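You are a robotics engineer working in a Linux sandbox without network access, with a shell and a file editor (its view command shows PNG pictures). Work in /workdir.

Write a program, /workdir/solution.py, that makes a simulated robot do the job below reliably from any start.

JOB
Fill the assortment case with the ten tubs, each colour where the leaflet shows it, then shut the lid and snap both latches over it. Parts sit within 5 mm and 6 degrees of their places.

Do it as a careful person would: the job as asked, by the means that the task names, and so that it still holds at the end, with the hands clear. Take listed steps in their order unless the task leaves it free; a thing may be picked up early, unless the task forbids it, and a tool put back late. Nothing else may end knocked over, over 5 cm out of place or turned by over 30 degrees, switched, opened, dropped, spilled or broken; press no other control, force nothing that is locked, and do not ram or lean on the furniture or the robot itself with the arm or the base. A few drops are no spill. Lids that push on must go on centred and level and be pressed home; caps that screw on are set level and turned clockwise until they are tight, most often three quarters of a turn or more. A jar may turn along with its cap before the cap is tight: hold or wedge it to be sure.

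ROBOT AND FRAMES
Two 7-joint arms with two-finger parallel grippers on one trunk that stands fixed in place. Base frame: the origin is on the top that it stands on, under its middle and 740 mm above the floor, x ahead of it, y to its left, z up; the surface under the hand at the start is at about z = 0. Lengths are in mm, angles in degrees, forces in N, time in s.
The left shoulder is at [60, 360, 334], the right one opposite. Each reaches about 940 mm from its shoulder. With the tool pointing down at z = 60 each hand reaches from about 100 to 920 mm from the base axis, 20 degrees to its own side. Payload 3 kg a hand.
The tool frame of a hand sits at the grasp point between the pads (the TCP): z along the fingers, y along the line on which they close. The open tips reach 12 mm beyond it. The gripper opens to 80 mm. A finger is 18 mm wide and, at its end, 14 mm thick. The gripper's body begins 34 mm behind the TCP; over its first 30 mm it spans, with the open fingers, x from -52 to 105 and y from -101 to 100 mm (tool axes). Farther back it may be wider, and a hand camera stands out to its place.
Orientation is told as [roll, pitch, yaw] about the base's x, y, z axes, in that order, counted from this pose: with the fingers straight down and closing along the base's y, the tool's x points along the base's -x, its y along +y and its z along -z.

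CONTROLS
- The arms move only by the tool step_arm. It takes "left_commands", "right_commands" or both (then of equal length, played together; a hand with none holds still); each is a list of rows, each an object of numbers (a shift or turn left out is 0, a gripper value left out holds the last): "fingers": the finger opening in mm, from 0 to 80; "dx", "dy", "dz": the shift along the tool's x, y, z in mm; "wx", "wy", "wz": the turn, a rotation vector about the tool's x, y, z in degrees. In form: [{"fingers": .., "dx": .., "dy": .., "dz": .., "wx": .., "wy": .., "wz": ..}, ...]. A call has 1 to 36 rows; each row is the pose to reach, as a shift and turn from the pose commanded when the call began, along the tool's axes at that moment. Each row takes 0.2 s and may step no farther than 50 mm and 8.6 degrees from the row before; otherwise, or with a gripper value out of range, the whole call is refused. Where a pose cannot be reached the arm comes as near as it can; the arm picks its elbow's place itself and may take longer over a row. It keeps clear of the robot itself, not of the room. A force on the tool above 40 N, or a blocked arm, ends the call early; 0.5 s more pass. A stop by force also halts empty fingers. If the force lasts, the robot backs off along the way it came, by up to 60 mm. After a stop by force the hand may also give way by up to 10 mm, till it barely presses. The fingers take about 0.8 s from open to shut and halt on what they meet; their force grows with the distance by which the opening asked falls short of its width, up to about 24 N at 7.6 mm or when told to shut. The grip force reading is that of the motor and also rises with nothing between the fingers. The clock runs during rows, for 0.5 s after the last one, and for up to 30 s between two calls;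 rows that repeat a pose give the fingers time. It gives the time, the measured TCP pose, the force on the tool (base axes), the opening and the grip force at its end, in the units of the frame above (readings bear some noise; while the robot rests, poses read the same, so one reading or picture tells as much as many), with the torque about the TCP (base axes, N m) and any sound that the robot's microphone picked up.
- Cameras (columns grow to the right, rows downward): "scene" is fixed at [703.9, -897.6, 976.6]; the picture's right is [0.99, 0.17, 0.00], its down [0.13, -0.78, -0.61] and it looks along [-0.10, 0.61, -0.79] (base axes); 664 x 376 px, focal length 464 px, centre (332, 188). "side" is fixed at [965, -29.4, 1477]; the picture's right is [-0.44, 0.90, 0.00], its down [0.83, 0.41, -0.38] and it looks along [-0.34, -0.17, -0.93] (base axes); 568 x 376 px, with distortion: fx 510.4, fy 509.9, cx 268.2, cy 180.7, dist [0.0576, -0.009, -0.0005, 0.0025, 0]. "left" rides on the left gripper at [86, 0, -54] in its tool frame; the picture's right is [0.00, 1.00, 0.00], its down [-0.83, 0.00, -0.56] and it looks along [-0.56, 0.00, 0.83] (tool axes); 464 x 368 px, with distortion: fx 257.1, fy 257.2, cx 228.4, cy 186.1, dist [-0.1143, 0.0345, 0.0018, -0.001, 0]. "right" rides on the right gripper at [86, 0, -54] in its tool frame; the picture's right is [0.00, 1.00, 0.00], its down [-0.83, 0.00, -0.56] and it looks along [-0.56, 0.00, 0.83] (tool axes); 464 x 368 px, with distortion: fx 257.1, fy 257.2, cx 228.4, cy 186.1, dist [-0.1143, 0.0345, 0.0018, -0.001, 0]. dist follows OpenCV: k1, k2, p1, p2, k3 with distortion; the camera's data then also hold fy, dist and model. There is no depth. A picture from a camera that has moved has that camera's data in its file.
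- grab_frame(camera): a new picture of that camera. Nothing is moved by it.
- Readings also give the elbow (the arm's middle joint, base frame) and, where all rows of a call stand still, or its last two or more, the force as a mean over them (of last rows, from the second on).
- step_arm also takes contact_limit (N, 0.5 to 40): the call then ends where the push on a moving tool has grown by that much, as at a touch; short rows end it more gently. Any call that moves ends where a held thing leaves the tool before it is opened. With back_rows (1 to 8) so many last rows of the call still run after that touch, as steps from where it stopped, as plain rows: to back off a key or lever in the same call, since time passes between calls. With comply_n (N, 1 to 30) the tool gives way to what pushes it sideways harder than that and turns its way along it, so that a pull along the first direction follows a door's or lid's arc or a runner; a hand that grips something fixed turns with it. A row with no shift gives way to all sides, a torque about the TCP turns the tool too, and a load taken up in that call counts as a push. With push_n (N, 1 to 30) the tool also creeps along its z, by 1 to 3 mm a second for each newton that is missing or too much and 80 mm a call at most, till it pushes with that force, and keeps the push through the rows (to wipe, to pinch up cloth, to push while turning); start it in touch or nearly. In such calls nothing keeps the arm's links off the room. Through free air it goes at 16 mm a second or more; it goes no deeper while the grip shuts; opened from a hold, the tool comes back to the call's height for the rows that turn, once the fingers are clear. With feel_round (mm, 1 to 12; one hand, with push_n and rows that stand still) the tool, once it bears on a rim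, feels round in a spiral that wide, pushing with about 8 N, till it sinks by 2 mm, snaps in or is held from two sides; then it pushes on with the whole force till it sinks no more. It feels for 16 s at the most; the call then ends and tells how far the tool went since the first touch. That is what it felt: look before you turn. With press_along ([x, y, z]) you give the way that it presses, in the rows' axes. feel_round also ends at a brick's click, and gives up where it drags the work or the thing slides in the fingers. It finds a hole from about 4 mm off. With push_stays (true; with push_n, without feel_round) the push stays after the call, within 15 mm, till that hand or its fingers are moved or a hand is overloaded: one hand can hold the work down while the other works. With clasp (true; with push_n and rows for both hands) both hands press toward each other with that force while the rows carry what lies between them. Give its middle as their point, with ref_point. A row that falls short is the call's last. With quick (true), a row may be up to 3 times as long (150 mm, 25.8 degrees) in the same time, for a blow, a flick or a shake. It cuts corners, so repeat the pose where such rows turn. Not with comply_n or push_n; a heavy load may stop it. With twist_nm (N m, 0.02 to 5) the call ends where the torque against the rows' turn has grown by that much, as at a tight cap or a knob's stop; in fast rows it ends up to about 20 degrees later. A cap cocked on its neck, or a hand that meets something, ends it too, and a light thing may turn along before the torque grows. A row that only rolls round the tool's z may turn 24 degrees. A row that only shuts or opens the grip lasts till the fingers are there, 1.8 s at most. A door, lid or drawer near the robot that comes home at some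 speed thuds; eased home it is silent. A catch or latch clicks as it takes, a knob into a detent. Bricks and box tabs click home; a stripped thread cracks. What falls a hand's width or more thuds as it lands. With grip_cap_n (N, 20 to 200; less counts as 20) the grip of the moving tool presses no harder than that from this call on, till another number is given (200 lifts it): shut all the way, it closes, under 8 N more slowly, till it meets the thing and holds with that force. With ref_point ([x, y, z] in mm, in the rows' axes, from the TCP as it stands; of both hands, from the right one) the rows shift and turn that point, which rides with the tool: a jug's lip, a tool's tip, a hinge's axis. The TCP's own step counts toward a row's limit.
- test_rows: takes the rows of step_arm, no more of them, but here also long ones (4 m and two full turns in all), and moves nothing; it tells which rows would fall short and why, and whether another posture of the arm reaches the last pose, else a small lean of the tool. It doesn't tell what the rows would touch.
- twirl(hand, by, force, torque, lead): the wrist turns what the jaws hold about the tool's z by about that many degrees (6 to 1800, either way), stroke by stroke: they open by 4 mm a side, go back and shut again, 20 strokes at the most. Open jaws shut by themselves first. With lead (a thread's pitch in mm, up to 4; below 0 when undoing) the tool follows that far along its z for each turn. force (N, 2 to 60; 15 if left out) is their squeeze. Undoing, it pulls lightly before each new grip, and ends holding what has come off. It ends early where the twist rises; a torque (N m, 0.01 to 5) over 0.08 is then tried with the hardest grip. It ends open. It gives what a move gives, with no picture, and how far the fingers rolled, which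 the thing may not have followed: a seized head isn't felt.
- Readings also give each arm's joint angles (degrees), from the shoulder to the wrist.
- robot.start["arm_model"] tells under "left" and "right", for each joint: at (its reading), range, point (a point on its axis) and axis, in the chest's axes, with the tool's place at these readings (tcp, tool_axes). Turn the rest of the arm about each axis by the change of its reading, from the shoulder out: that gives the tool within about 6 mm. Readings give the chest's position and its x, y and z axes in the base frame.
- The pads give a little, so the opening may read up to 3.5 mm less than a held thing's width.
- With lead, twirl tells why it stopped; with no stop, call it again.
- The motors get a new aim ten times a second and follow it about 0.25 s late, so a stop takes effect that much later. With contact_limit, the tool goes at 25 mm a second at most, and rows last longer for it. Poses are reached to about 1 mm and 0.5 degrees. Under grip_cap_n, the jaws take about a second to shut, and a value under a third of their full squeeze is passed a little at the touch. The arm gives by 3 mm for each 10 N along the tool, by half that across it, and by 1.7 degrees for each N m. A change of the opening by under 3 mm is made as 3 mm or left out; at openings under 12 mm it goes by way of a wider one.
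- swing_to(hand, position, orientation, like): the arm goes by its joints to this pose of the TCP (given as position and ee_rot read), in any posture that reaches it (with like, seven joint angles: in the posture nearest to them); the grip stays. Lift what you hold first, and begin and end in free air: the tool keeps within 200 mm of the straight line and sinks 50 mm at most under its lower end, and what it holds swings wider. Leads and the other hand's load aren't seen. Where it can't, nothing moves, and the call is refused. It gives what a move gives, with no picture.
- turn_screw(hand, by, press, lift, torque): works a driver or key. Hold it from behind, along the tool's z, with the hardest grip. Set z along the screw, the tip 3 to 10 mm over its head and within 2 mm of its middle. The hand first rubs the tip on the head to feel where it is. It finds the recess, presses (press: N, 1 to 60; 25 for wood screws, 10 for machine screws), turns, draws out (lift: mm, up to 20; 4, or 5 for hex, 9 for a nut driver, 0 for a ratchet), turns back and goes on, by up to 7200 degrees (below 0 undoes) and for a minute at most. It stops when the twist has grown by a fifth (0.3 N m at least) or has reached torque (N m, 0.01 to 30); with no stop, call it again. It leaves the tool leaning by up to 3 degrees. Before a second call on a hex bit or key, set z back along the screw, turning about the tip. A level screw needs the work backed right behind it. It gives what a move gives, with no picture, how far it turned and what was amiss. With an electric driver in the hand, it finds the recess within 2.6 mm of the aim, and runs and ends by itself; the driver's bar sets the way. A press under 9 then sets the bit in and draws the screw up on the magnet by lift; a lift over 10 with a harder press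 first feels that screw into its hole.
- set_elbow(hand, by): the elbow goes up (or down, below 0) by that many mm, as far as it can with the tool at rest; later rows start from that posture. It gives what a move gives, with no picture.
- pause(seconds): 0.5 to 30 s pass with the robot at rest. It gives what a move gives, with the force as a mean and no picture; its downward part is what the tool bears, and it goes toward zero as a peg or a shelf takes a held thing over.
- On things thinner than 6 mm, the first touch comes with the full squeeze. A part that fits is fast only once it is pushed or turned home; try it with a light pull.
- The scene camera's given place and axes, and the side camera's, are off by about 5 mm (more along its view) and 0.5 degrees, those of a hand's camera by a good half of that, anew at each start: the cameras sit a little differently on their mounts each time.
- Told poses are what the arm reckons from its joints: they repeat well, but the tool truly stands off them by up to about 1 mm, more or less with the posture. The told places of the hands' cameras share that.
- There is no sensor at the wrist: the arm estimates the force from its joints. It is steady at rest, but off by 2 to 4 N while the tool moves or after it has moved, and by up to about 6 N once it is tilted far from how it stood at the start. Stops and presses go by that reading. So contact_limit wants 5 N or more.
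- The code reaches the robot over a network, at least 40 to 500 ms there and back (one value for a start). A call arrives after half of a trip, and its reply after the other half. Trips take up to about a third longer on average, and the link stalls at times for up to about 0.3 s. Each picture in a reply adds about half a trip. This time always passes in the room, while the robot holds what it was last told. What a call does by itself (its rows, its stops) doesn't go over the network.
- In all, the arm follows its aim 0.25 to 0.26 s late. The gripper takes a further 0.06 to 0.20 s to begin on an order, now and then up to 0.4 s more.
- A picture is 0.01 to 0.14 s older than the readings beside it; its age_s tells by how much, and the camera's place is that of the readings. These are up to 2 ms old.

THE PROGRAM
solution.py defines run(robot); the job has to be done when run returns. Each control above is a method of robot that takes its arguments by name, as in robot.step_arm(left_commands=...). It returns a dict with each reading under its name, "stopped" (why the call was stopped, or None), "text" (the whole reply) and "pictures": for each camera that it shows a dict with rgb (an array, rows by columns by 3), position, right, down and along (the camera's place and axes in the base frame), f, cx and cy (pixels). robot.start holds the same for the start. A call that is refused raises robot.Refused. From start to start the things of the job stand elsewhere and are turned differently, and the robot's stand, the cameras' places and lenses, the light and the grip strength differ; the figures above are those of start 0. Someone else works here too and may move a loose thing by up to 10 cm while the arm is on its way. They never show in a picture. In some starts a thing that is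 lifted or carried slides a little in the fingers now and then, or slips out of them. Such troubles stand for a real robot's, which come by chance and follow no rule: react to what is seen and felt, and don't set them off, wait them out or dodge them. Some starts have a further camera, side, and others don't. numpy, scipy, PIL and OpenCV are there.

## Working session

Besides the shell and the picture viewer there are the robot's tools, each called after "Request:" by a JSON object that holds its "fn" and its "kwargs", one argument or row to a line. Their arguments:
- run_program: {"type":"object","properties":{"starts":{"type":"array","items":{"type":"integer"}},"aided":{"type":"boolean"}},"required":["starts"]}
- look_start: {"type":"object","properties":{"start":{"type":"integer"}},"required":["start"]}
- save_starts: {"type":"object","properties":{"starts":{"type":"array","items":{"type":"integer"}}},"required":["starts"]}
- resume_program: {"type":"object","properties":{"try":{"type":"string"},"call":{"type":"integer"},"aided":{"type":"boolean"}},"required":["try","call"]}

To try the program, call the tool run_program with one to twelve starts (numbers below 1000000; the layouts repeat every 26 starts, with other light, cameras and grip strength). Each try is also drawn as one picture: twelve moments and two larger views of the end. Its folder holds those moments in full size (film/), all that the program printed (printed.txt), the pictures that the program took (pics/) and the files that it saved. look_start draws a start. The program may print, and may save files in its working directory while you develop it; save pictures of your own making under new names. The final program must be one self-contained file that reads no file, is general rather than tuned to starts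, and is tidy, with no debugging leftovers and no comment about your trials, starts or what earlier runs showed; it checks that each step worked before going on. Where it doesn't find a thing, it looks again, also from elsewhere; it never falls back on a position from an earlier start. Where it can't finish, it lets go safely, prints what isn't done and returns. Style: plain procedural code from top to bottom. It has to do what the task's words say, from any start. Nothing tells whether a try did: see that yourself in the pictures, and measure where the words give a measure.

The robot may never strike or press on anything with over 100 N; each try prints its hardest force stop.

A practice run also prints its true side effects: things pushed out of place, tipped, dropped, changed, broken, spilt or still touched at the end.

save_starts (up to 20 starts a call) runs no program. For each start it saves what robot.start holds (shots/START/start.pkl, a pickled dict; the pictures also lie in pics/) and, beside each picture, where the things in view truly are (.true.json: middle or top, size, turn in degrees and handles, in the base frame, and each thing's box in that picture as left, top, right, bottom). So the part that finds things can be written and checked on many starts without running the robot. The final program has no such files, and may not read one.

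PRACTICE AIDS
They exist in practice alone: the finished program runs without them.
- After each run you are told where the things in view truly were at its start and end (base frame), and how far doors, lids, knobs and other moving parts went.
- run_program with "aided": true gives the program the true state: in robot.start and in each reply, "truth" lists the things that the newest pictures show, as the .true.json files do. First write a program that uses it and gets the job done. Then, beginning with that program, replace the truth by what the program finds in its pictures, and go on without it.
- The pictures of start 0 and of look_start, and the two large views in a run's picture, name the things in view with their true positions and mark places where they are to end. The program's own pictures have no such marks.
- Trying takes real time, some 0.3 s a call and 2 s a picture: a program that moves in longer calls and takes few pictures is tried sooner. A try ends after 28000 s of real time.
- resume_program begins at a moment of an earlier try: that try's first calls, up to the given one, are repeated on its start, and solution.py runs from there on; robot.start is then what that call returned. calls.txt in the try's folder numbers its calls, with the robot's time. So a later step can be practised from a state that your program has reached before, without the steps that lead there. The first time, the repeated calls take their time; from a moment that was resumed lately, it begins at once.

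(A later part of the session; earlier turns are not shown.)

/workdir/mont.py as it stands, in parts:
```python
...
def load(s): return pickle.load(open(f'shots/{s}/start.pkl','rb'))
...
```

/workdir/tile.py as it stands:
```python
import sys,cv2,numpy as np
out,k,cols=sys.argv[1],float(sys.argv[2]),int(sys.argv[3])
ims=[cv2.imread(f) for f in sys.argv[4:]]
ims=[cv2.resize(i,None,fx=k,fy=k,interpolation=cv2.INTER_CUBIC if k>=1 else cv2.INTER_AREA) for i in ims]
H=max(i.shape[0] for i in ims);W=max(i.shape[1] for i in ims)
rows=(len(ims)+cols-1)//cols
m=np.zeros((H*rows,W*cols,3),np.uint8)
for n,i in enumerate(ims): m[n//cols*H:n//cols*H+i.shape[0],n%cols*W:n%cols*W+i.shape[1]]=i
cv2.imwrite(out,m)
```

```bash
cd /workdir; cat runs/010_start21/log.txt | cut -c1-200
```

```text
in -0.0 R 7.1 [490.0, -175.0] 90.0 [75.4, -79.1, 62.1] F [1.8, 0.1, 0.7] [-0.2, -1.2, -2.0]  
l0 -0.0 R 7.1 [490.0, -175.0] 90.0 [75.1, -77.3, 62.5] F [1.7, 0.1, 0.6] [-0.3, -1.3, -2.0]  
l1 -0.0 R 6.8 [489.0, -175.0] 90.0 [75.3, -75.5, 62.6] F [3.4, 0.4, 0.9] [-0.1, -1.4, -2.0]  
l2 -0.0 R 6.5 [488.0, -175.0] 91.0 [75.5, -74.3, 62.6] F [5.8, 0.7, 2.8] [-1.7, -1.4, -1.9]  
l3 -0.0 R 5.9 [488.0, -174.0] 91.0 [76.2, -73.3, 62.3] F [8.0, 0.7, 1.5] [-3.8, -0.9, -1.8]  
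l4 -0.0 R 5.4 [487.0, -174.0] 91.0 [76.7, -72.1, 62.6] F [10.6, -0.5, 1.1] [-6.5, -0.9, -1.6]  
l5 -0.0 R 5.1 [487.0, -174.0] 91.0 [77.0, -71.2, 62.9] F [12.8, 0.7, 1.1] [-10.7, -0.7, -1.1]  
l6 -0.0 R 4.6 [487.0, -174.0] 91.0 [76.8, -70.6, 63.4] F [14.8, -0.3, 1.6] [-11.3, -0.9, -1.2]  
l7 -0.0 R 1.7 [487.0, -174.0] 91.0 [76.9, -69.1, 63.2] F [15.3, 1.2, 1.7] [-11.5, -0.5, -1.1]  
l8 -0.0 R 0.8 [486.0, -174.0] 91.0 [76.9, -67.6, 63.6] F [17.0, 0.2, 1.1] [-12.9, -0.9, -1.3]  
l9 -0.0 R -0.0 [485.0, -174.0] 92.0 [77.7, -66.5, 64.0] F [19.6, 0.0, -0.3] [-15.7, -1.5, -1.1] click 
l10 -0.0 R -0.0 [485.0, -173.0] 92.0 [78.0, -65.8, 64.1] F [21.4, -0.2, 0.2] [-16.8, -1.8, -0.8]  
l11 -0.0 R -0.0 [485.0, -173.0] 92.0 [78.3, -64.8, 65.3] F [23.8, 0.0, 0.6] [-18.1, -1.8, -1.4]  
l12 -0.0 R -0.0 [484.0, -173.0] 92.0 [78.0, -63.7, 65.3] F [26.3, 0.7, 1.8] [-21.3, -1.7, -1.4]  
l13 -0.0 R -0.0 [483.0, -173.0] 92.0 [78.8, -62.8, 65.2] F [28.7, 0.6, 2.3] [-23.0, -1.8, -1.4]  
l14 -0.0 R -0.0 [482.0, -173.0] 92.0 [78.9, -61.6, 65.7] F [31.4, -0.3, 2.9] [-25.2, -1.9, -1.3]  
l15 -0.0 R -0.0 [481.0, -172.0] 92.0 [79.2, -61.0, 65.8] F [33.4, -0.4, 3.2] [-26.7, -2.1, -1.2]  
l16 -0.0 R -0.0 [481.0, -172.0] 92.0 [79.7, -60.1, 66.8] F [34.6, 0.4, 3.1] [-28.5, -2.1, -1.6]  
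l17 -0.0 R -0.0 [480.0, -172.0] 92.0 [79.9, -59.2, 67.3] F [36.7, 0.4, 3.5] [-30.1, -2.1, -1.8]  
off -0.0 R -0.0 [488.0, -173.0] 89.0 [74.5, -80.4, 141.0] F [0.7, -0.6, 0.5] [-1.2, -0.3, -0.8]  
end -0.0 R -0.0 [488.0, -173.0] 89.0 [74.1, -80.0, 140.5] F [0.3, -0.6, 0.8] [0.8, -0.4, -0.7]  
```

```bash
cd /workdir
cat > k0.py <<'EOF'
import pickle,glob,numpy as np
from base import rot
from scipy.spatial.transform import Rotation as Rot
np.set_printoptions(suppress=True,linewidth=200,precision=1)
st=pickle.load(open('shots/21/start.pkl','rb'))
print(st['arm_model']['right']); print([k for k in st])
for f in sorted(glob.glob('runs/00[456]*/*.pkl'))[::3]:
    d=pickle.load(open(f,'rb'))
    if 'state' not in d: continue
    s=d['state']; h='left' if '004' in f else 'right'
    print(f[5:],s[h+'_position'],s[h+'_ee_rot'],s[h+'_joint angles'])
EOF
python3 k0.py
```

```text
{'at': [-11.02, -40.77, -0.41, 153.48, -0.29, 67.27, -11.27], 'range': [[-164.0, 164.0], [-99.0, 99.0], [-164.0, 164.0], [6.0, 174.0], [-164.0, 164.0], [-33.0, 179.0], [-209.0, 119.0]], 'point': [[60.0, -360.0, 0.0], [60.0, -360.0, 0.0], [-142.6, -320.5, 239.3], [-81.4, -333.1, 293.2], [297.3, -408.6, 221.1], [297.3, -408.6, 221.1], [383.6, -425.8, 114.1]], 'axis': [[0.0, 0.0, 1.0], [0.1912, 0.9815, 0.0], [-0.641, 0.1249, 0.7573], [0.1965, 0.9805, 0.0047], [0.9049, -0.1795, -0.386], [0.1946, 0.9809, 0.0], [0.0005, -0.0001, -1.0]], 'slides': [False, False, False, False, False, False, False], 'tcp': [383.7, -425.8, 14.1], 'tool_axes': [[-1.0, -0.0009, -0.0005], [-0.0009, 1.0, -0.0001], [0.0005, -0.0001, -1.0]]}
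['stopped', 'text', 'clock', 'left_position', 'left_ee_rot', 'left_ft_force', 'left_torque', 'left_width', 'left_finger_force', 'left_joint angles', 'left_elbow', 'right_position', 'right_ee_rot', 'right_ft_force', 'right_torque', 'right_width', 'right_finger_force', 'right_joint angles', 'right_elbow', 'chest position', 'chest axes', 'pictures', 'arm_model']
004_start0/case1.pkl [525.2, -158.4, 173.3] [0.4, 0.4, -178.9] [31.1, 37.2, 20.6, 91.2, -15.3, 53.7, -122.1]
004_start0/leaf1.pkl [286.7, 150.5, 199.7] [-0.2, -0.1, -179.0] [26.9, -31.6, 19.5, 170.1, 15.3, 41.3, -147.0]
004_start0/sc.pkl [519.9, 75.6, 249.2] [0.2, 29.8, -89.9] [29.2, 14.9, 10.9, 110.8, -26.0, 76.4, -38.6]
004_start0/tub2.pkl [471.0, 142.9, 126.0] [0.1, 0.0, -90.2] [22.2, 8.1, 5.4, 144.4, -1.8, 27.4, -61.0]
005_start21/c1.pkl [390.5, -176.0, 238.6] [0.0, -0.2, 0.3] [0.6, -24.7, 29.9, 156.2, 16.6, 46.5, 16.4]
005_start21/c2.pkl [481.5, -191.3, 259.0] [0.2, 20.0, 60.2] [-0.7, -1.6, 26.5, 129.4, -11.0, 69.1, -29.0]
005_start21/c5.pkl [590.1, -175.3, 238.9] [-0.6, -0.1, 180.0] [1.7, 9.0, 17.7, 122.2, -2.8, 49.2, -158.9]
005_start21/c8.pkl [539.1, -250.3, 110.1] [-0.1, -0.1, 179.9] [-12.6, 15.2, 23.9, 138.9, -12.9, 27.8, -157.9]
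005_start21/h1.pkl [600.7, -150.2, 300.7] [0.0, -0.2, -0.1] [3.9, 7.4, 17.9, 114.5, -2.7, 58.3, 23.2]
005_start21/h4.pkl [600.4, -150.2, 300.1] [-0.1, 0.5, -90.2] [9.1, 7.3, 12.4, 114.4, -1.3, 58.4, 112.2]
005_start21/t2.pkl [457.3, -480.6, 137.1] [0.3, 0.0, 0.2] [-6.7, -0.2, -10.2, 153.5, 0.7, 26.7, -17.7]
005_start21/t5.pkl [545.9, -350.2, 137.1] [0.3, 0.0, -0.3] [-3.4, 9.2, 4.4, 140.2, -0.7, 30.6, 1.8]
006_start21/above0.pkl [481.6, -257.6, 121.5] [27.9, 0.2, 90.0] [-5.5, 16.6, 17.2, 129.8, 0.8, 61.7, -78.3]
006_start21/above3.pkl [458.1, -71.7, 124.3] [0.0, -0.1, 179.8] [14.5, 12.5, 20.5, 139.1, -8.7, 29.6, -137.7]
006_start21/above6.pkl [458.6, -195.8, 120.6] [0.2, 0.1, -179.6] [111.4, -73.3, -93.6, 143.4, -82.8, 74.8, -107.0]
006_start21/above9.pkl [515.8, -154.6, 120.1] [0.1, 0.0, 179.7] [123.4, -75.4, -95.4, 130.7, -82.2, 76.6, -107.2]
006_start21/after2.pkl [515.1, -278.5, 184.0] [-0.2, -0.2, -179.9] [7.5, -0.5, 2.6, 144.0, 0.4, 36.6, -170.3]
006_start21/after5.pkl [515.0, -195.6, 182.3] [0.2, 0.1, 180.0] [50.3, 3.3, -30.2, 140.0, 2.3, 37.1, -161.7]
006_start21/after8.pkl [459.8, -154.6, 181.1] [-0.2, 0.2, -179.8] [116.0, -68.0, -85.8, 140.3, -72.7, 75.5, -105.2]
006_start21/h0.pkl [600.1, -151.3, 230.5] [0.0, 0.0, 0.1] [2.0, 12.7, 19.8, 118.8, -5.6, 49.4, 24.9]
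006_start21/held1.pkl [440.0, 160.9, 249.7] [-0.1, 0.1, 153.2] [22.3, 25.2, 35.8, 102.0, -17.1, 58.1, -88.6]
006_start21/held4.pkl [471.3, -339.4, 250.4] [0.1, -0.1, -94.0] [94.6, -98.7, -69.5, 142.4, -79.0, 109.4, -208.8]
006_start21/held7.pkl [480.8, 50.3, 249.9] [0.0, 0.0, 141.3] [153.7, -57.9, -91.7, 111.3, -60.1, 77.5, -60.1]
006_start21/rel0.pkl [480.3, -256.5, 62.0] [28.1, -0.3, 90.0] [-4.8, 24.6, 16.2, 129.4, -1.2, 54.5, -77.5]
006_start21/rel3.pkl [460.2, -72.2, 65.0] [-0.3, -0.4, 179.8] [16.6, 21.9, 16.8, 137.6, -15.4, 22.3, -133.3]
006_start21/rel6.pkl [459.9, -195.3, 62.3] [-0.1, -0.3, 179.7] [114.6, -75.2, -102.6, 141.7, -90.1, 70.6, -105.1]
006_start21/rel9.pkl [516.1, -154.5, 95.4] [0.1, 0.0, -179.9] [124.4, -75.9, -98.7, 130.3, -84.7, 74.5, -107.2]
006_start21/sc2.pkl [516.0, -278.0, 95.2] [0.0, 0.1, -179.9] [8.5, 12.7, 1.6, 144.5, -1.1, 22.7, -169.1]
006_start21/sc5.pkl [514.9, -195.2, 61.7] [0.1, 0.1, -180.0] [43.4, 22.0, -20.3, 139.1, 20.5, 21.3, -174.8]
006_start21/sc8.pkl [459.1, -155.0, 99.2] [0.0, 0.0, -179.7] [120.4, -70.0, -98.3, 140.0, -82.9, 69.5, -102.6]
006_start21/sd1.pkl [518.5, -92.2, 184.7] [5.0, 0.2, 89.8] [6.2, 12.0, 23.8, 127.1, -3.5, 46.4, -57.6]
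006_start21/sd4.pkl [514.8, -237.2, 181.5] [-0.5, 0.1, -179.8] [107.8, -75.1, -85.9, 135.9, -76.5, 81.6, -116.9]
006_start21/sd7.pkl [459.6, -114.4, 181.8] [-0.4, 0.0, 180.0] [123.5, -67.5, -87.2, 136.6, -72.1, 75.3, -101.6]
```

```bash
cd /workdir; ls runs/004_start0 | head -40; python3 tile.py v/t1.png 1.4 2 runs/004_start0/leaf1.png runs/004_start0/leaf2.png runs/004_start0/tub1.png runs/004_start0/case1.png
```

```text
calls.txt
case1.pkl
case1.png
case2.pkl
case2.png
film
film.png
latch1.pkl
latch1.png
leaf1.pkl
leaf1.png
leaf2.pkl
leaf2.png
lid1.pkl
lid1.png
pics
printed.txt
sc.pkl
sc.png
si.pkl
si.png
solution.py
tub1.pkl
tub1.png
tub2.pkl
tub2.png
tub3.pkl
tub3.png
```

View /workdir/v/t1.png

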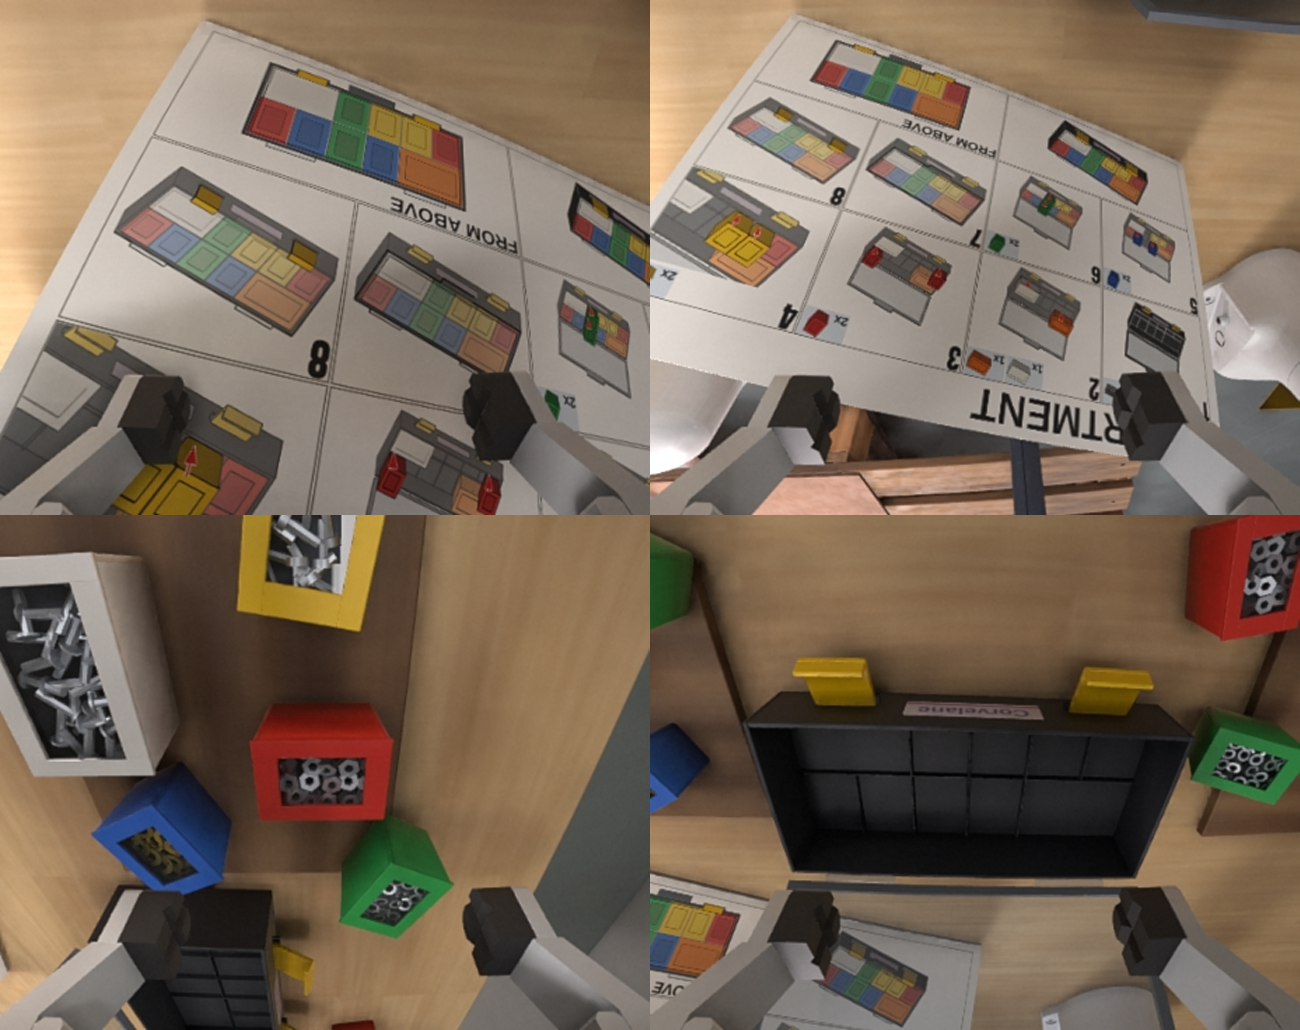

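```bash
cd /workdir; mkdir -p src; cat > src/a_head.py <<'EOF'
import itertools

import cv2
import numpy as np
from scipy.ndimage import gaussian_filter1d
from scipy.spatial.transform import Rotation

HANDS = ("right", "left")
UP = np.array([0.0, 0.0, 1.0])
CAMERA_AT = np.array([86.0, 0.0, -54.0])
CAMERA_ALONG = np.array([-0.563, 0.0, 0.8265])
S = {}


def frame(place=(0, 0, 0), turn=(0, 0, 0)):
    """A 4x4 pose from a place and a rotation vector in degrees."""
    pose = np.eye(4)
    pose[:3, :3] = cv2.Rodrigues(np.radians(np.array(turn, float)))[0]
    pose[:3, 3] = place
    return pose


def apply(pose, points):
    return np.asarray(points, float) @ pose[:3, :3].T + pose[:3, 3]


def inverse(pose):
    return np.linalg.inv(pose)


def turn_of(axes):
    return np.degrees(Rotation.from_matrix(axes[:3, :3]).as_rotvec())


def shifted(pose, by):
    return frame(by) @ pose


def tool_pose(place, yaw, pitch=0, roll=0):
    """The tool pointing down, turned by yaw, then leant about its own y and x."""
    return frame(place, (0, 0, yaw)) @ frame(turn=(0, 180 + pitch, 0)) @ frame(turn=(roll, 0, 0))


def lean_and_yaw(pose):
    """Splits a tool pose into its lean from straight down (a rotation vector) and its yaw."""
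    axis = np.cross(-UP, pose[:3, 2])
    size = np.linalg.norm(axis)
    lean = axis / max(size, 1e-9) * np.degrees(np.arctan2(size, -pose[2, 2]))
    upright = frame(turn=-lean) @ pose
    return lean, np.degrees(np.arctan2(-upright[1, 0], -upright[0, 0]))


def wrap(angle):
    return (angle + 180) % 360 - 180
EOF
cat > src/d_collect.py <<'EOF'
import pickle
def note(r):
    S['now'].update(r); S['log'].append({k:v for k,v in r.items() if k not in('pictures','truth','text')}); return r
def tool(hand):
    r=S['now']; T=tool_pose((0,0,0),0); T[:3,:3]=Rotation.from_euler('xyz',r[hand+'_ee_rot'],degrees=True).as_matrix()@T[:3,:3]; T[:3,3]=r[hand+'_position']; return T
def j7(hand,T,yaw):
    s=1 if hand=='right' else -1
    az=np.degrees(np.arctan2(T[1,3]+360*s,T[0,3]-60)); return s*(az-yaw)
def go(hand,*goals):
    T=tool(hand); l,y=lean_and_yaw(T)
    y=min((y-360,y,y+360),key=lambda v:abs(j7(hand,T,v)-S['now'][hand+'_joint angles'][6]))
    rows=[]
    for G in goals:
        l1,y1=lean_and_yaw(G); y1=min((y1-360,y1,y1+360),key=lambda v:abs(j7(hand,G,v)+45))
        n=int(np.ceil(max(np.linalg.norm(G[:3,3]-T[:3,3])/45,(np.linalg.norm(l1-l)+abs(y1-y))/8,1)))
        for t in np.arange(1,n+1)/n:
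            rows.append(frame(T[:3,3]*(1-t)+G[:3,3]*t,l*(1-t)+l1*t)@tool_pose((0,0,0),y*(1-t)+y1*t))
        T,l,y=G,l1,y1
    S['log'].append(dict(path=rows,hand=hand))
    for i in range(0,len(rows),36):
        B=inverse(tool(hand))
        r=note(S['robot'].step_arm(**{hand+'_commands':[dict(zip(('dx','dy','dz','wx','wy','wz'),map(float,[*(B@P)[:3,3],*turn_of(B@P)]))) for P in rows[i:i+36]]}))
        if r['stopped']: print('STOP',r['stopped'])
def view(target,dist,yaw,pitch):
    T=tool_pose(target,yaw,pitch); return shifted(T,-T[:3,:3]@(CAMERA_AT+CAMERA_ALONG*dist))
def snap(hand,tag):
    r=S['robot'].grab_frame(camera=hand)
    for t in r['truth']:
        if not any(o['name']==t['name'] and np.linalg.norm(np.subtract(o['centre'],t['centre']))<3 for o in S['T']): S['T'].append(t)
    S['pics'].append(dict(tag=tag,hand=hand,pic=r['pictures'][hand],truth=r['truth'],tool=tool(hand)))
def safe_yaw(hand,p,y):
    for d in (0,20,-20,40,-40,60):
        T=frame(p); j=min((j7(hand,T,v+d) for v in (y-360,y,y+360)),key=lambda j:abs(j+45))
        if -180<j<90: return y+d
def run(robot):
    S.update(robot=robot,now=dict(robot.start),log=[{k:v for k,v in robot.start.items() if k not in('pictures','truth','text')}],pics=[],T=[])
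    park={'left':tool_pose((380,600,380),0),'right':tool_pose((380,-620,380),0)}
    T=tool('left'); go('left',shifted(T,(0,0,380-T[2,3])),park['left'])
    T=tool('right'); go('right',shifted(T,(0,0,380-T[2,3])))
    for hand,ys in (('right',(-620,-450,-280,-110)),('left',(-130,40,210))):
        for y in ys:
            go(hand,tool_pose((530,y,350),0,20)); snap(hand,'survey')
        if hand=='left':
            go(hand,tool_pose((480,60,350),-170,-5)); snap(hand,'leaflet')
        c=[t for t in S['T'] if t['name']=='assortment case'][0]['centre']
        for yaw,pitch in (((0,10),(90,10),(180,10)) if hand=='right' else ((-180,10),(-90,10),(0,10))):
            go(hand,view((c[0],c[1],30),350,yaw,pitch)); snap(hand,'case')
        tubs=[t for t in S['T'] if t['name'].endswith('tub') and (t['centre'][1]<c[1])==(hand=='right')]
        tubs.sort(key=lambda t:-t['tilt']-(t['name'][0] in 'wo')*5-(t['name'][0]=='y')*2)
        for t in tubs[:2]:
            yaw=(t['yaw']+45)%90-45
            for d in (0,90 if hand=='right' else -90):
                V=view(t['centre'],260,yaw+d,10); V[2,3]=max(V[2,3],200)
                go(hand,V); snap(hand,'tub')
        T=tool(hand); go(hand,shifted(T,(0,0,350-T[2,3])))
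        if hand=='right': go(hand,park[hand])
    pickle.dump(dict(log=S['log'],pics=S['pics'],T=S['T']),open('data.pkl','wb'))
EOF
cat src/a_head.py src/d_collect.py > solution.py
```

```text
(no output)
```

Request:
{"fn": "run_program", "kwargs": {
  "starts": [4,7],
  "aided": true
}}

```text
start 4: the program ran to its end; ended at 102 s after 49 calls; force stops 0; side effects: none; picture: runs/011_start4/film.png
truly, at the start (base frame, mm): assortment case middle [487.0, -168.0, 26.0], turned 98.0 degrees; red tub middle [651.0, -455.0, 19.0], turned -10.0 degrees; yellow tub middle [561.0, -613.0, 22.0], turned 25.0 degrees; yellow tub middle [542.0, 184.0, 34.0], turned 100.0 degrees; green tub middle [569.0, -362.0, 34.0], turned 50.0 degrees; white tub middle [469.0, 167.0, 34.0], turned -79.0 degrees; orange tub middle [461.0, -589.0, 27.0], turned -170.0 degrees; blue tub middle [453.0, -488.0, 34.0], turned -98.0 degrees; green tub middle [566.0, 42.0, 34.0], turned 100.0 degrees; blue tub middle [484.0, 56.0, 34.0], turned -71.0 degrees; red tub middle [554.0, 113.0, 34.0], turned 100.0 degrees; case lid middle [404.0, -179.0, 113.0], turned to 108.0 degrees (shut 0.0, open 108.0); right case latch middle [552.0, -84.0, 35.0], turned to 65.0 degrees (shut 0.0, open 65.0); left tub board middle [520.0, -450.0, 6.0], turned 90.0 degrees; left case latch middle [572.0, -233.0, 35.0], turned to 65.0 degrees (shut 0.0, open 65.0); right tub board middle [507.0, 105.0, 6.0], turned 100.0 degrees
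truly, at the end (base frame, mm): assortment case middle [487.0, -168.0, 26.0], turned 98.0 degrees; red tub middle [651.0, -455.0, 19.0], turned -10.0 degrees; yellow tub middle [561.0, -613.0, 22.0], turned 25.0 degrees; yellow tub middle [542.0, 184.0, 34.0], turned 100.0 degrees; green tub middle [569.0, -362.0, 34.0], turned 50.0 degrees; white tub middle [469.0, 167.0, 34.0], turned -79.0 degrees; orange tub middle [461.0, -589.0, 27.0], turned -170.0 degrees; blue tub middle [453.0, -488.0, 34.0], turned -98.0 degrees; green tub middle [566.0, 42.0, 34.0], turned 100.0 degrees; blue tub middle [484.0, 56.0, 34.0], turned -71.0 degrees; red tub middle [554.0, 113.0, 34.0], turned 100.0 degrees; right tub board middle [507.0, 105.0, 6.0], turned 100.0 degrees; assortment leaflet middle [251.0, 109.0, 133.0], turned 82.0 degrees; left tub board middle [520.0, -450.0, 6.0], turned 90.0 degrees; right case latch middle [552.0, -84.0, 35.0], turned to 65.0 degrees (shut 0.0, open 65.0)
truly, parts that move: case lid turns from 0 (shut) to 108 (open) degrees: 108 at the start, 108 to 108 on the way, 108 at the end; right case latch turns from 0 (shut) to 65 (open) degrees: 65 at the start, 65 to 65 on the way, 65 at the end; left case latch turns from 0 (shut) to 65 (open) degrees: 65 at the start, 65 to 65 on the way, 65 at the end

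start 7: the program ran to its end; ended at 82 s after 49 calls; force stops 0; side effects: none; picture: runs/011_start7/film.png
truly, at the start (base frame, mm): assortment case middle [491.0, -181.0, 26.0], turned 176.0 degrees; red tub middle [478.0, -308.0, 28.0], turned 172.0 degrees; yellow tub middle [468.0, -565.0, 29.0], turned 159.0 degrees; yellow tub middle [568.0, 172.0, 34.0], turned 90.0 degrees; green tub middle [601.0, -325.0, 30.0], turned -170.0 degrees; white tub middle [462.0, 180.0, 34.0], turned 24.0 degrees; orange tub middle [579.0, -616.0, 22.0], turned 105.0 degrees; blue tub middle [534.0, -444.0, 34.0], turned 111.0 degrees; green tub middle [650.0, 20.0, 19.0], turned 11.0 degrees; blue tub middle [498.0, 27.0, 34.0], turned 23.0 degrees; red tub middle [568.0, 100.0, 34.0], turned 90.0 degrees; left case latch middle [571.0, -111.0, 35.0], turned to 65.0 degrees (shut 0.0, open 65.0); right tub board middle [520.0, 100.0, 6.0], turned 90.0 degrees; right case latch middle [422.0, -100.0, 35.0], turned to 65.0 degrees (shut 0.0, open 65.0); case lid middle [485.0, -265.0, 113.0], turned to 108.0 degrees (shut 0.0, open 108.0); left tub board middle [517.0, -441.0, 6.0], turned 87.0 degrees
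truly, at the end (base frame, mm): assortment case middle [491.0, -181.0, 26.0], turned 176.0 degrees; red tub middle [478.0, -308.0, 28.0], turned 172.0 degrees; yellow tub middle [468.0, -565.0, 29.0], turned 159.0 degrees; yellow tub middle [568.0, 172.0, 34.0], turned 90.0 degrees; green tub middle [601.0, -325.0, 30.0], turned -170.0 degrees; white tub middle [462.0, 180.0, 34.0], turned 24.0 degrees; orange tub middle [579.0, -616.0, 22.0], turned 105.0 degrees; blue tub middle [534.0, -444.0, 34.0], turned 111.0 degrees; green tub middle [650.0, 20.0, 19.0], turned 11.0 degrees; blue tub middle [498.0, 27.0, 34.0], turned 23.0 degrees; red tub middle [568.0, 100.0, 34.0], turned 90.0 degrees; right tub board middle [520.0, 100.0, 6.0], turned 90.0 degrees; assortment leaflet middle [197.0, 87.0, 133.0], turned 86.0 degrees; left tub board middle [517.0, -441.0, 6.0], turned 87.0 degrees; right case latch middle [422.0, -100.0, 35.0], turned to 65.0 degrees (shut 0.0, open 65.0)
truly, parts that move: left case latch turns from 0 (shut) to 65 (open) degrees: 65 at the start, 65 to 65 on the way, 65 at the end; right case latch turns from 0 (shut) to 65 (open) degrees: 65 at the start, 65 to 65 on the way, 65 at the end; case lid turns from 0 (shut) to 108 (open) degrees: 108 at the start, 108 to 108 on the way, 108 at the end
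```

```bash
cd /workdir; cat > sheet.py <<'EOF'
import sys,pickle,cv2,numpy as np
d=pickle.load(open(sys.argv[1],'rb')); ims=[p['pic']['rgb'][...,::-1] for p in d['pics']]
sel=eval(sys.argv[2]) if len(sys.argv)>2 else range(len(ims)); k=float(sys.argv[3]) if len(sys.argv)>3 else .7
ims=[cv2.resize(ims[i],None,fx=k,fy=k,interpolation=cv2.INTER_AREA) for i in sel]; c=int(1650/ims[0].shape[1])
while len(ims)%c: ims.append(ims[0]*0)
cv2.imwrite('v/t1.png',np.vstack([np.hstack(ims[i:i+c]) for i in range(0,len(ims),c)]))
EOF
python3 sheet.py runs/011_start7/data.pkl; cat runs/011_start4/calls.txt | tr '\n' ';' | cut -c1-1200
```

```text
1 4.7 s step_arm;2 6.1 s step_arm;3 7.8 s step_arm;4 8.2 s grab_frame;5 11.0 s step_arm;6 11.4 s grab_frame;7 13.5 s step_arm;8 13.9 s grab_frame;9 15.8 s step_arm;10 16.3 s grab_frame;11 19.0 s step_arm;12 19.4 s grab_frame;13 23.4 s step_arm;14 23.8 s grab_frame;15 27.6 s step_arm;16 28.0 s grab_frame;17 34.5 s step_arm;18 35.0 s grab_frame;19 39.0 s step_arm;20 39.5 s grab_frame;21 42.8 s step_arm;22 43.3 s grab_frame;23 47.3 s step_arm;24 47.7 s grab_frame;25 49.9 s step_arm;26 53.6 s step_arm;27 58.0 s step_arm;28 58.5 s grab_frame;29 60.5 s step_arm;30 60.9 s grab_frame;31 63.0 s step_arm;32 63.5 s grab_frame;33 70.3 s step_arm;34 70.7 s grab_frame;35 73.1 s step_arm;36 73.5 s grab_frame;37 77.8 s step_arm;38 78.3 s grab_frame;39 82.2 s step_arm;40 82.7 s grab_frame;41 85.7 s step_arm;42 86.1 s grab_frame;43 90.1 s step_arm;44 90.5 s grab_frame;45 94.3 s step_arm;46 94.8 s grab_frame;47 98.8 s step_arm;48 99.2 s grab_frame;49 101.3 s step_arm;
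```

View /workdir/v/t1.png

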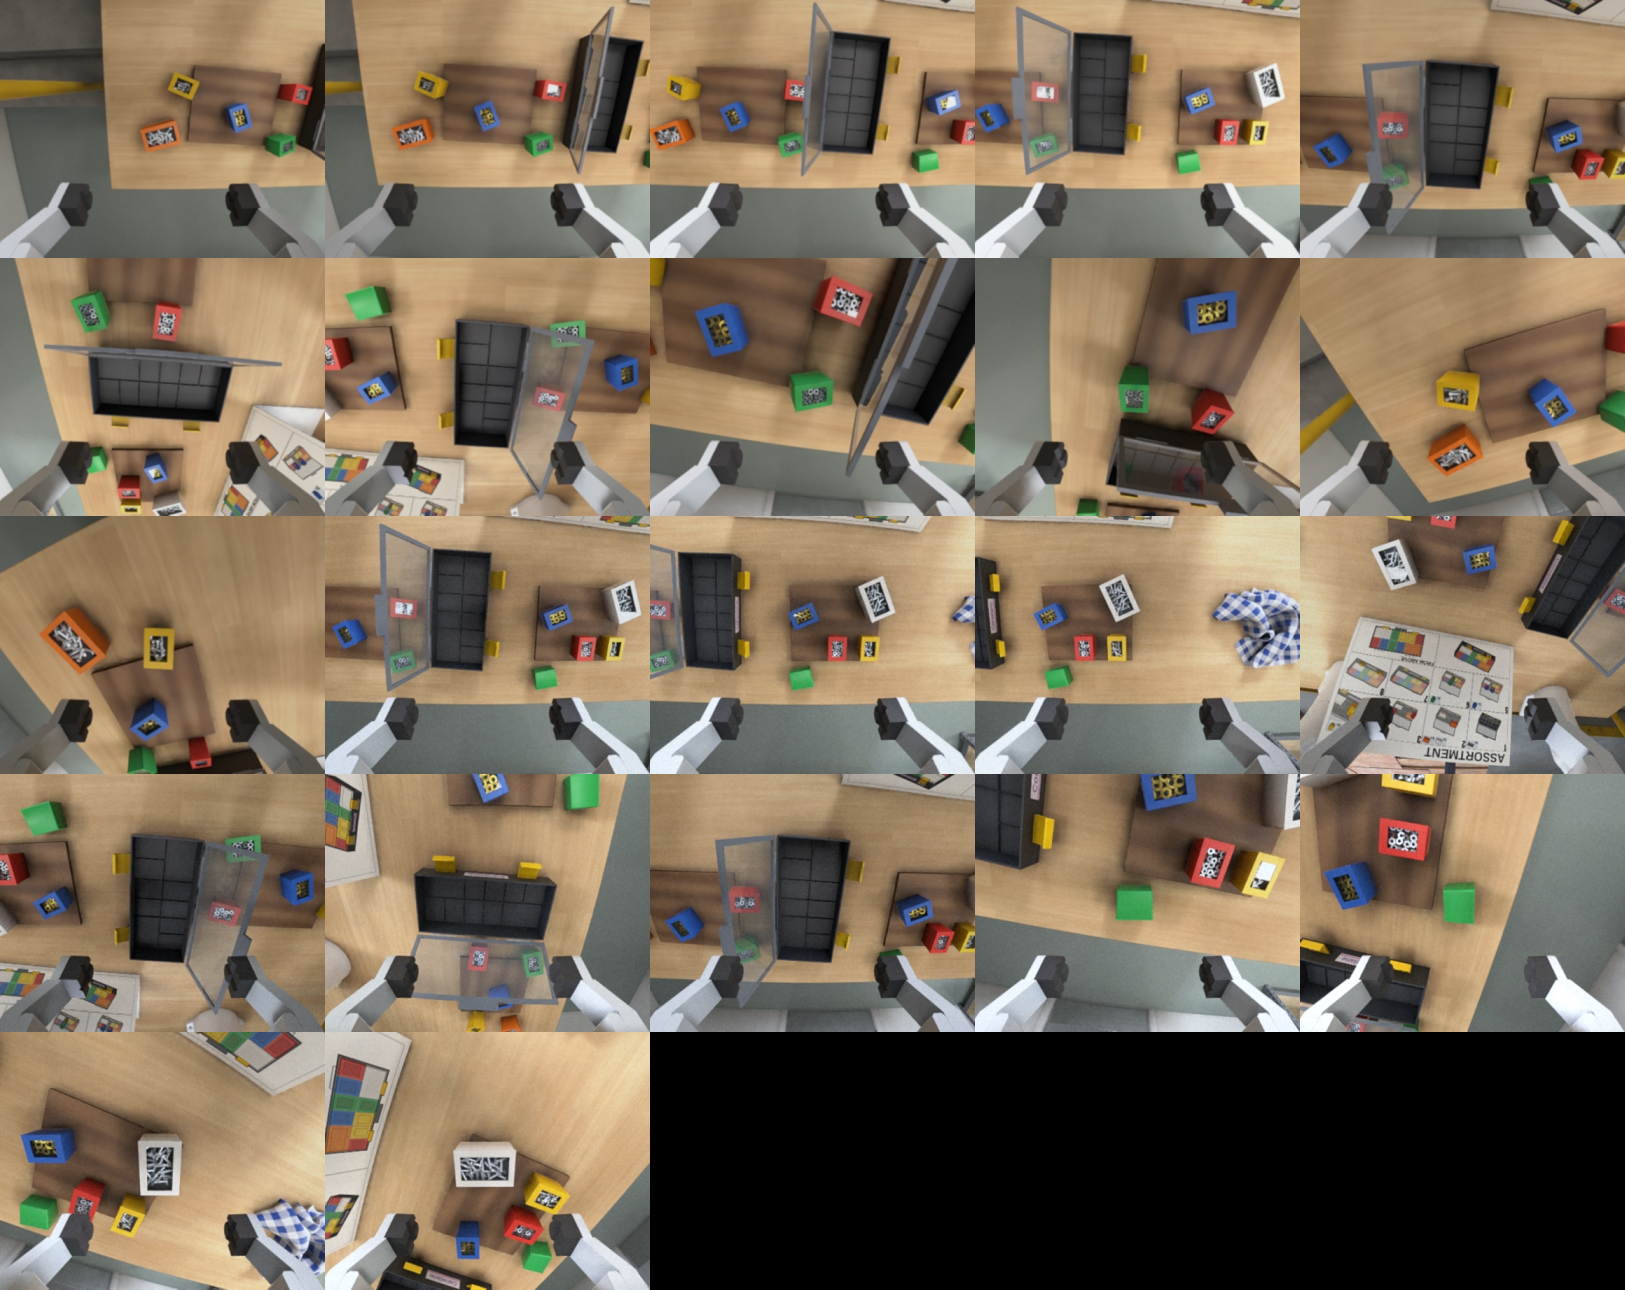

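```bash
cd /workdir; cat > k1.py <<'EOF'
exec(open('src/a_head.py').read())
import pickle,time
np.set_printoptions(suppress=True,linewidth=200,precision=1)
def chain(m,q):
    T=frame((0,0,334)); P=[];A=[]
    for at,p,a,v in zip(m['at'],np.array(m['point']),np.array(m['axis']),q):
        P.append(apply(T,p)); A.append(T[:3,:3]@a); T=T@frame(p,a*(v-at))@frame(-p)
    E=frame(m['tcp']); E[:3,:3]=np.array(m['tool_axes']).T
    return T@E,np.array(P),np.array(A)
def step(m,q,G,w):
    for _ in range(2):
        T,P,A=chain(m,q); J=np.vstack([np.cross(A,T[:3,3]-P).T/300,A.T])*w
        e=np.r_[(G[:3,3]-T[:3,3])/300,np.radians(turn_of(G@inverse(T)))]
        q=q+w*np.degrees(J.T@np.linalg.solve(J@J.T+1e-4*np.eye(6),e))
    return q
for s in (4,7):
    log=pickle.load(open(f'runs/011_start{s}/data.pkl','rb'))['log']; M=log[0]['arm_model']; cur=dict(log[0])
    for i,l in enumerate(log):
        if 'path' in l:
            h=l['hand']; q=np.array(cur[h+'_joint angles'])
            for G in l['path']: q=step(M[h],q,G,np.ones(7))
            j=i+1
            while j+1<len(log) and 'path' not in log[j+1]: j+=1
            a=np.array(log[j][h+'_joint angles']); T=chain(M[h],a)[0]
            print(h[0],a,'pred-act',q-a,'fk',np.round(np.linalg.norm(T[:3,3]-log[j][h+'_position']),1),np.round(np.linalg.norm(turn_of(T@inverse(G))),1))
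        else: cur.update(l)
    break
EOF
python3 k1.py
```

```text
l [  7.  -35.8 -37.  138.5 -21.6  72.6 -17.7] pred-act [-0.5  0.1  0.3  0.2  0.1 -0.1 -0.3] fk 0.5 0.1
r [-17.7 -22.7   0.7 135.2   0.5  67.6 -16.9] pred-act [-0.2  0.1  0.2 -0.1  0.1  0.  -0.1] fk 0.9 0.1
r [-21.9   8.8  -4.1 102.4  -8.   87.1 -24.1] pred-act [-0.4 -0.2  0.5  0.3 -0.1 -0.2 -0.2] fk 0.5 0.3
r [-12.9  -0.6   3.4 114.   -3.4  86.4  -8.8] pred-act [-0.3  0.2  0.3 -0.2  0.2  0.   0.1] fk 0.2 0.2
r [ -3.6  -0.9  12.  114.3   3.1  86.1   7.4] pred-act [-0.5  0.2  0.5 -0.2 -0.1  0.3  0.2] fk 0.2 0.4
r [  6.1   8.3  20.1 103.6   5.7  86.6  25.1] pred-act [-0.5 -0.   0.4  0.1  0.1 -0.1 -0. ] fk 0.6 0.2
r [  6.4 -16.6  19.4 141.9  10.9  63.6  18.9] pred-act [-0.4 -0.   0.4  0.1 -0.  -0.2 -0. ] fk 0.7 0.2
r [ 10.4 -12.4   8.7 139.9  -9.2  55.8 -65.7] pred-act [-0.5  0.   0.4 -0.   0.1  0.1 -0.2] fk 0.4 0.2
r [  18.5   -3.3    3.4  133.2   -5.2   40.9 -154.4] pred-act [-0.1 -0.1  0.1  0.1 -0.2 -0.   0.1] fk 0.5 0.1
r [  5.9  18.1 -15.9 113.8   5.4  59.   -2.9] pred-act [ 1.   0.1 -1.1  0.   0.8 -0.1 -0.5] fk 0.5 0.3
r [ -2.9  17.9  -7.5 115.6 -10.5  47.1 -83. ] pred-act [ 0.8  0.1 -0.8 -0.1  0.3 -0.  -0. ] fk 0.6 0.1
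r [-10.9  -3.3 -19.7 142.6  -9.7  48.6 -33.2] pred-act [ 0.8  0.1 -0.7 -0.3 -0.4  0.2  0. ] fk 0.2 0.5
r [  -9.4   -1.3  -22.1  143.8  -15.8   31.7 -118.8] pred-act [ 0.2 -0.2 -0.4  0.3  0.3 -0.2 -0.1] fk 0.5 0.4
r [  -8.9  -16.1  -20.1  134.   -16.3   56.  -120.2] pred-act [ 0.1  0.1 -0.1  0.  -0.1 -0.2  0. ] fk 0.4 0.2
r [-25.4 -26.3 -12.3 137.7  -5.5  68.1 -34.3] pred-act [-0.4  0.   0.6 -0.  -0.1  0.1  0. ] fk 0.4 0.3
l [39.7 36.2  3.9 62.2 11.2 96.6 43. ] pred-act [-0.3 -0.1  0.3  0.2 -0.1 -0.3 -0.2] fk 0.3 0.3
l [30.3 13.7  0.1 95.9 10.3 87.7 28.5] pred-act [ 0.7 -0.  -0.5 -0.  -0.2  0.2  0.2] fk 0.9 0.4
l [ 21.6   1.8  -6.1 111.2   5.2  86.2  13.8] pred-act [ 0.6  0.  -0.7 -0.1  0.2  0.2  0.4] fk 0.5 0.5
l [  31.2   -4.     3.1  119.8    4.    68.1 -137.1] pred-act [ 1.7 -0.1 -1.7  0.1 -0.1 -0.3 -0.1] fk 0.5 0.4
l [  44.7   30.3    4.6   85.   -11.3   58.6 -125.9] pred-act [-2.2  0.2  2.9 -0.1 -1.9  0.2  0.9] fk 0.7 0.3
l [ 53.6  20.7  -5.2  96.8  -5.3  70.2 -39.3] pred-act [ 1.8  0.  -2.2  0.2  1.  -0.2 -0.7] fk 0.8 0.2
l [ 63.7  21.9 -11.6  95.8  12.9  69.3  47.3] pred-act [-0.6 -0.   0.7 -0.1 -0.1  0.1  0.2] fk 0.5 0.2
l [ 47.7  -5.3 -21.9 144.2   5.7  48.7  33. ] pred-act [ 3.5 -0.1 -3.5 -0.2 -0.8  0.3  0.6] fk 0.2 0.3
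l [ 53.8  -5.4 -29.6 144.1 -14.9  47.2 -43.9] pred-act [-4.3  0.2  4.2  0.   0.7  0.1 -0.5] fk 0.6 0.3
l [ 49.    5.  -28.7 132.1   9.4  52.6  24.1] pred-act [ 2.7  0.1 -2.7  0.   0.3 -0.  -0.4] fk 0.7 0.2
l [ 43.2   5.  -24.2 132.7  -8.9  48.1 -54.9] pred-act [ 2.7  0.1 -2.6  0.1  0.2 -0.3  0.1] fk 0.6 0.2
l [ 50.5  -7.4 -29.5 122.4 -12.8  69.9 -53.5] pred-act [-6.3  0.5  6.  -0.2  0.9 -0.1 -1. ] fk 0.8 0.3
```

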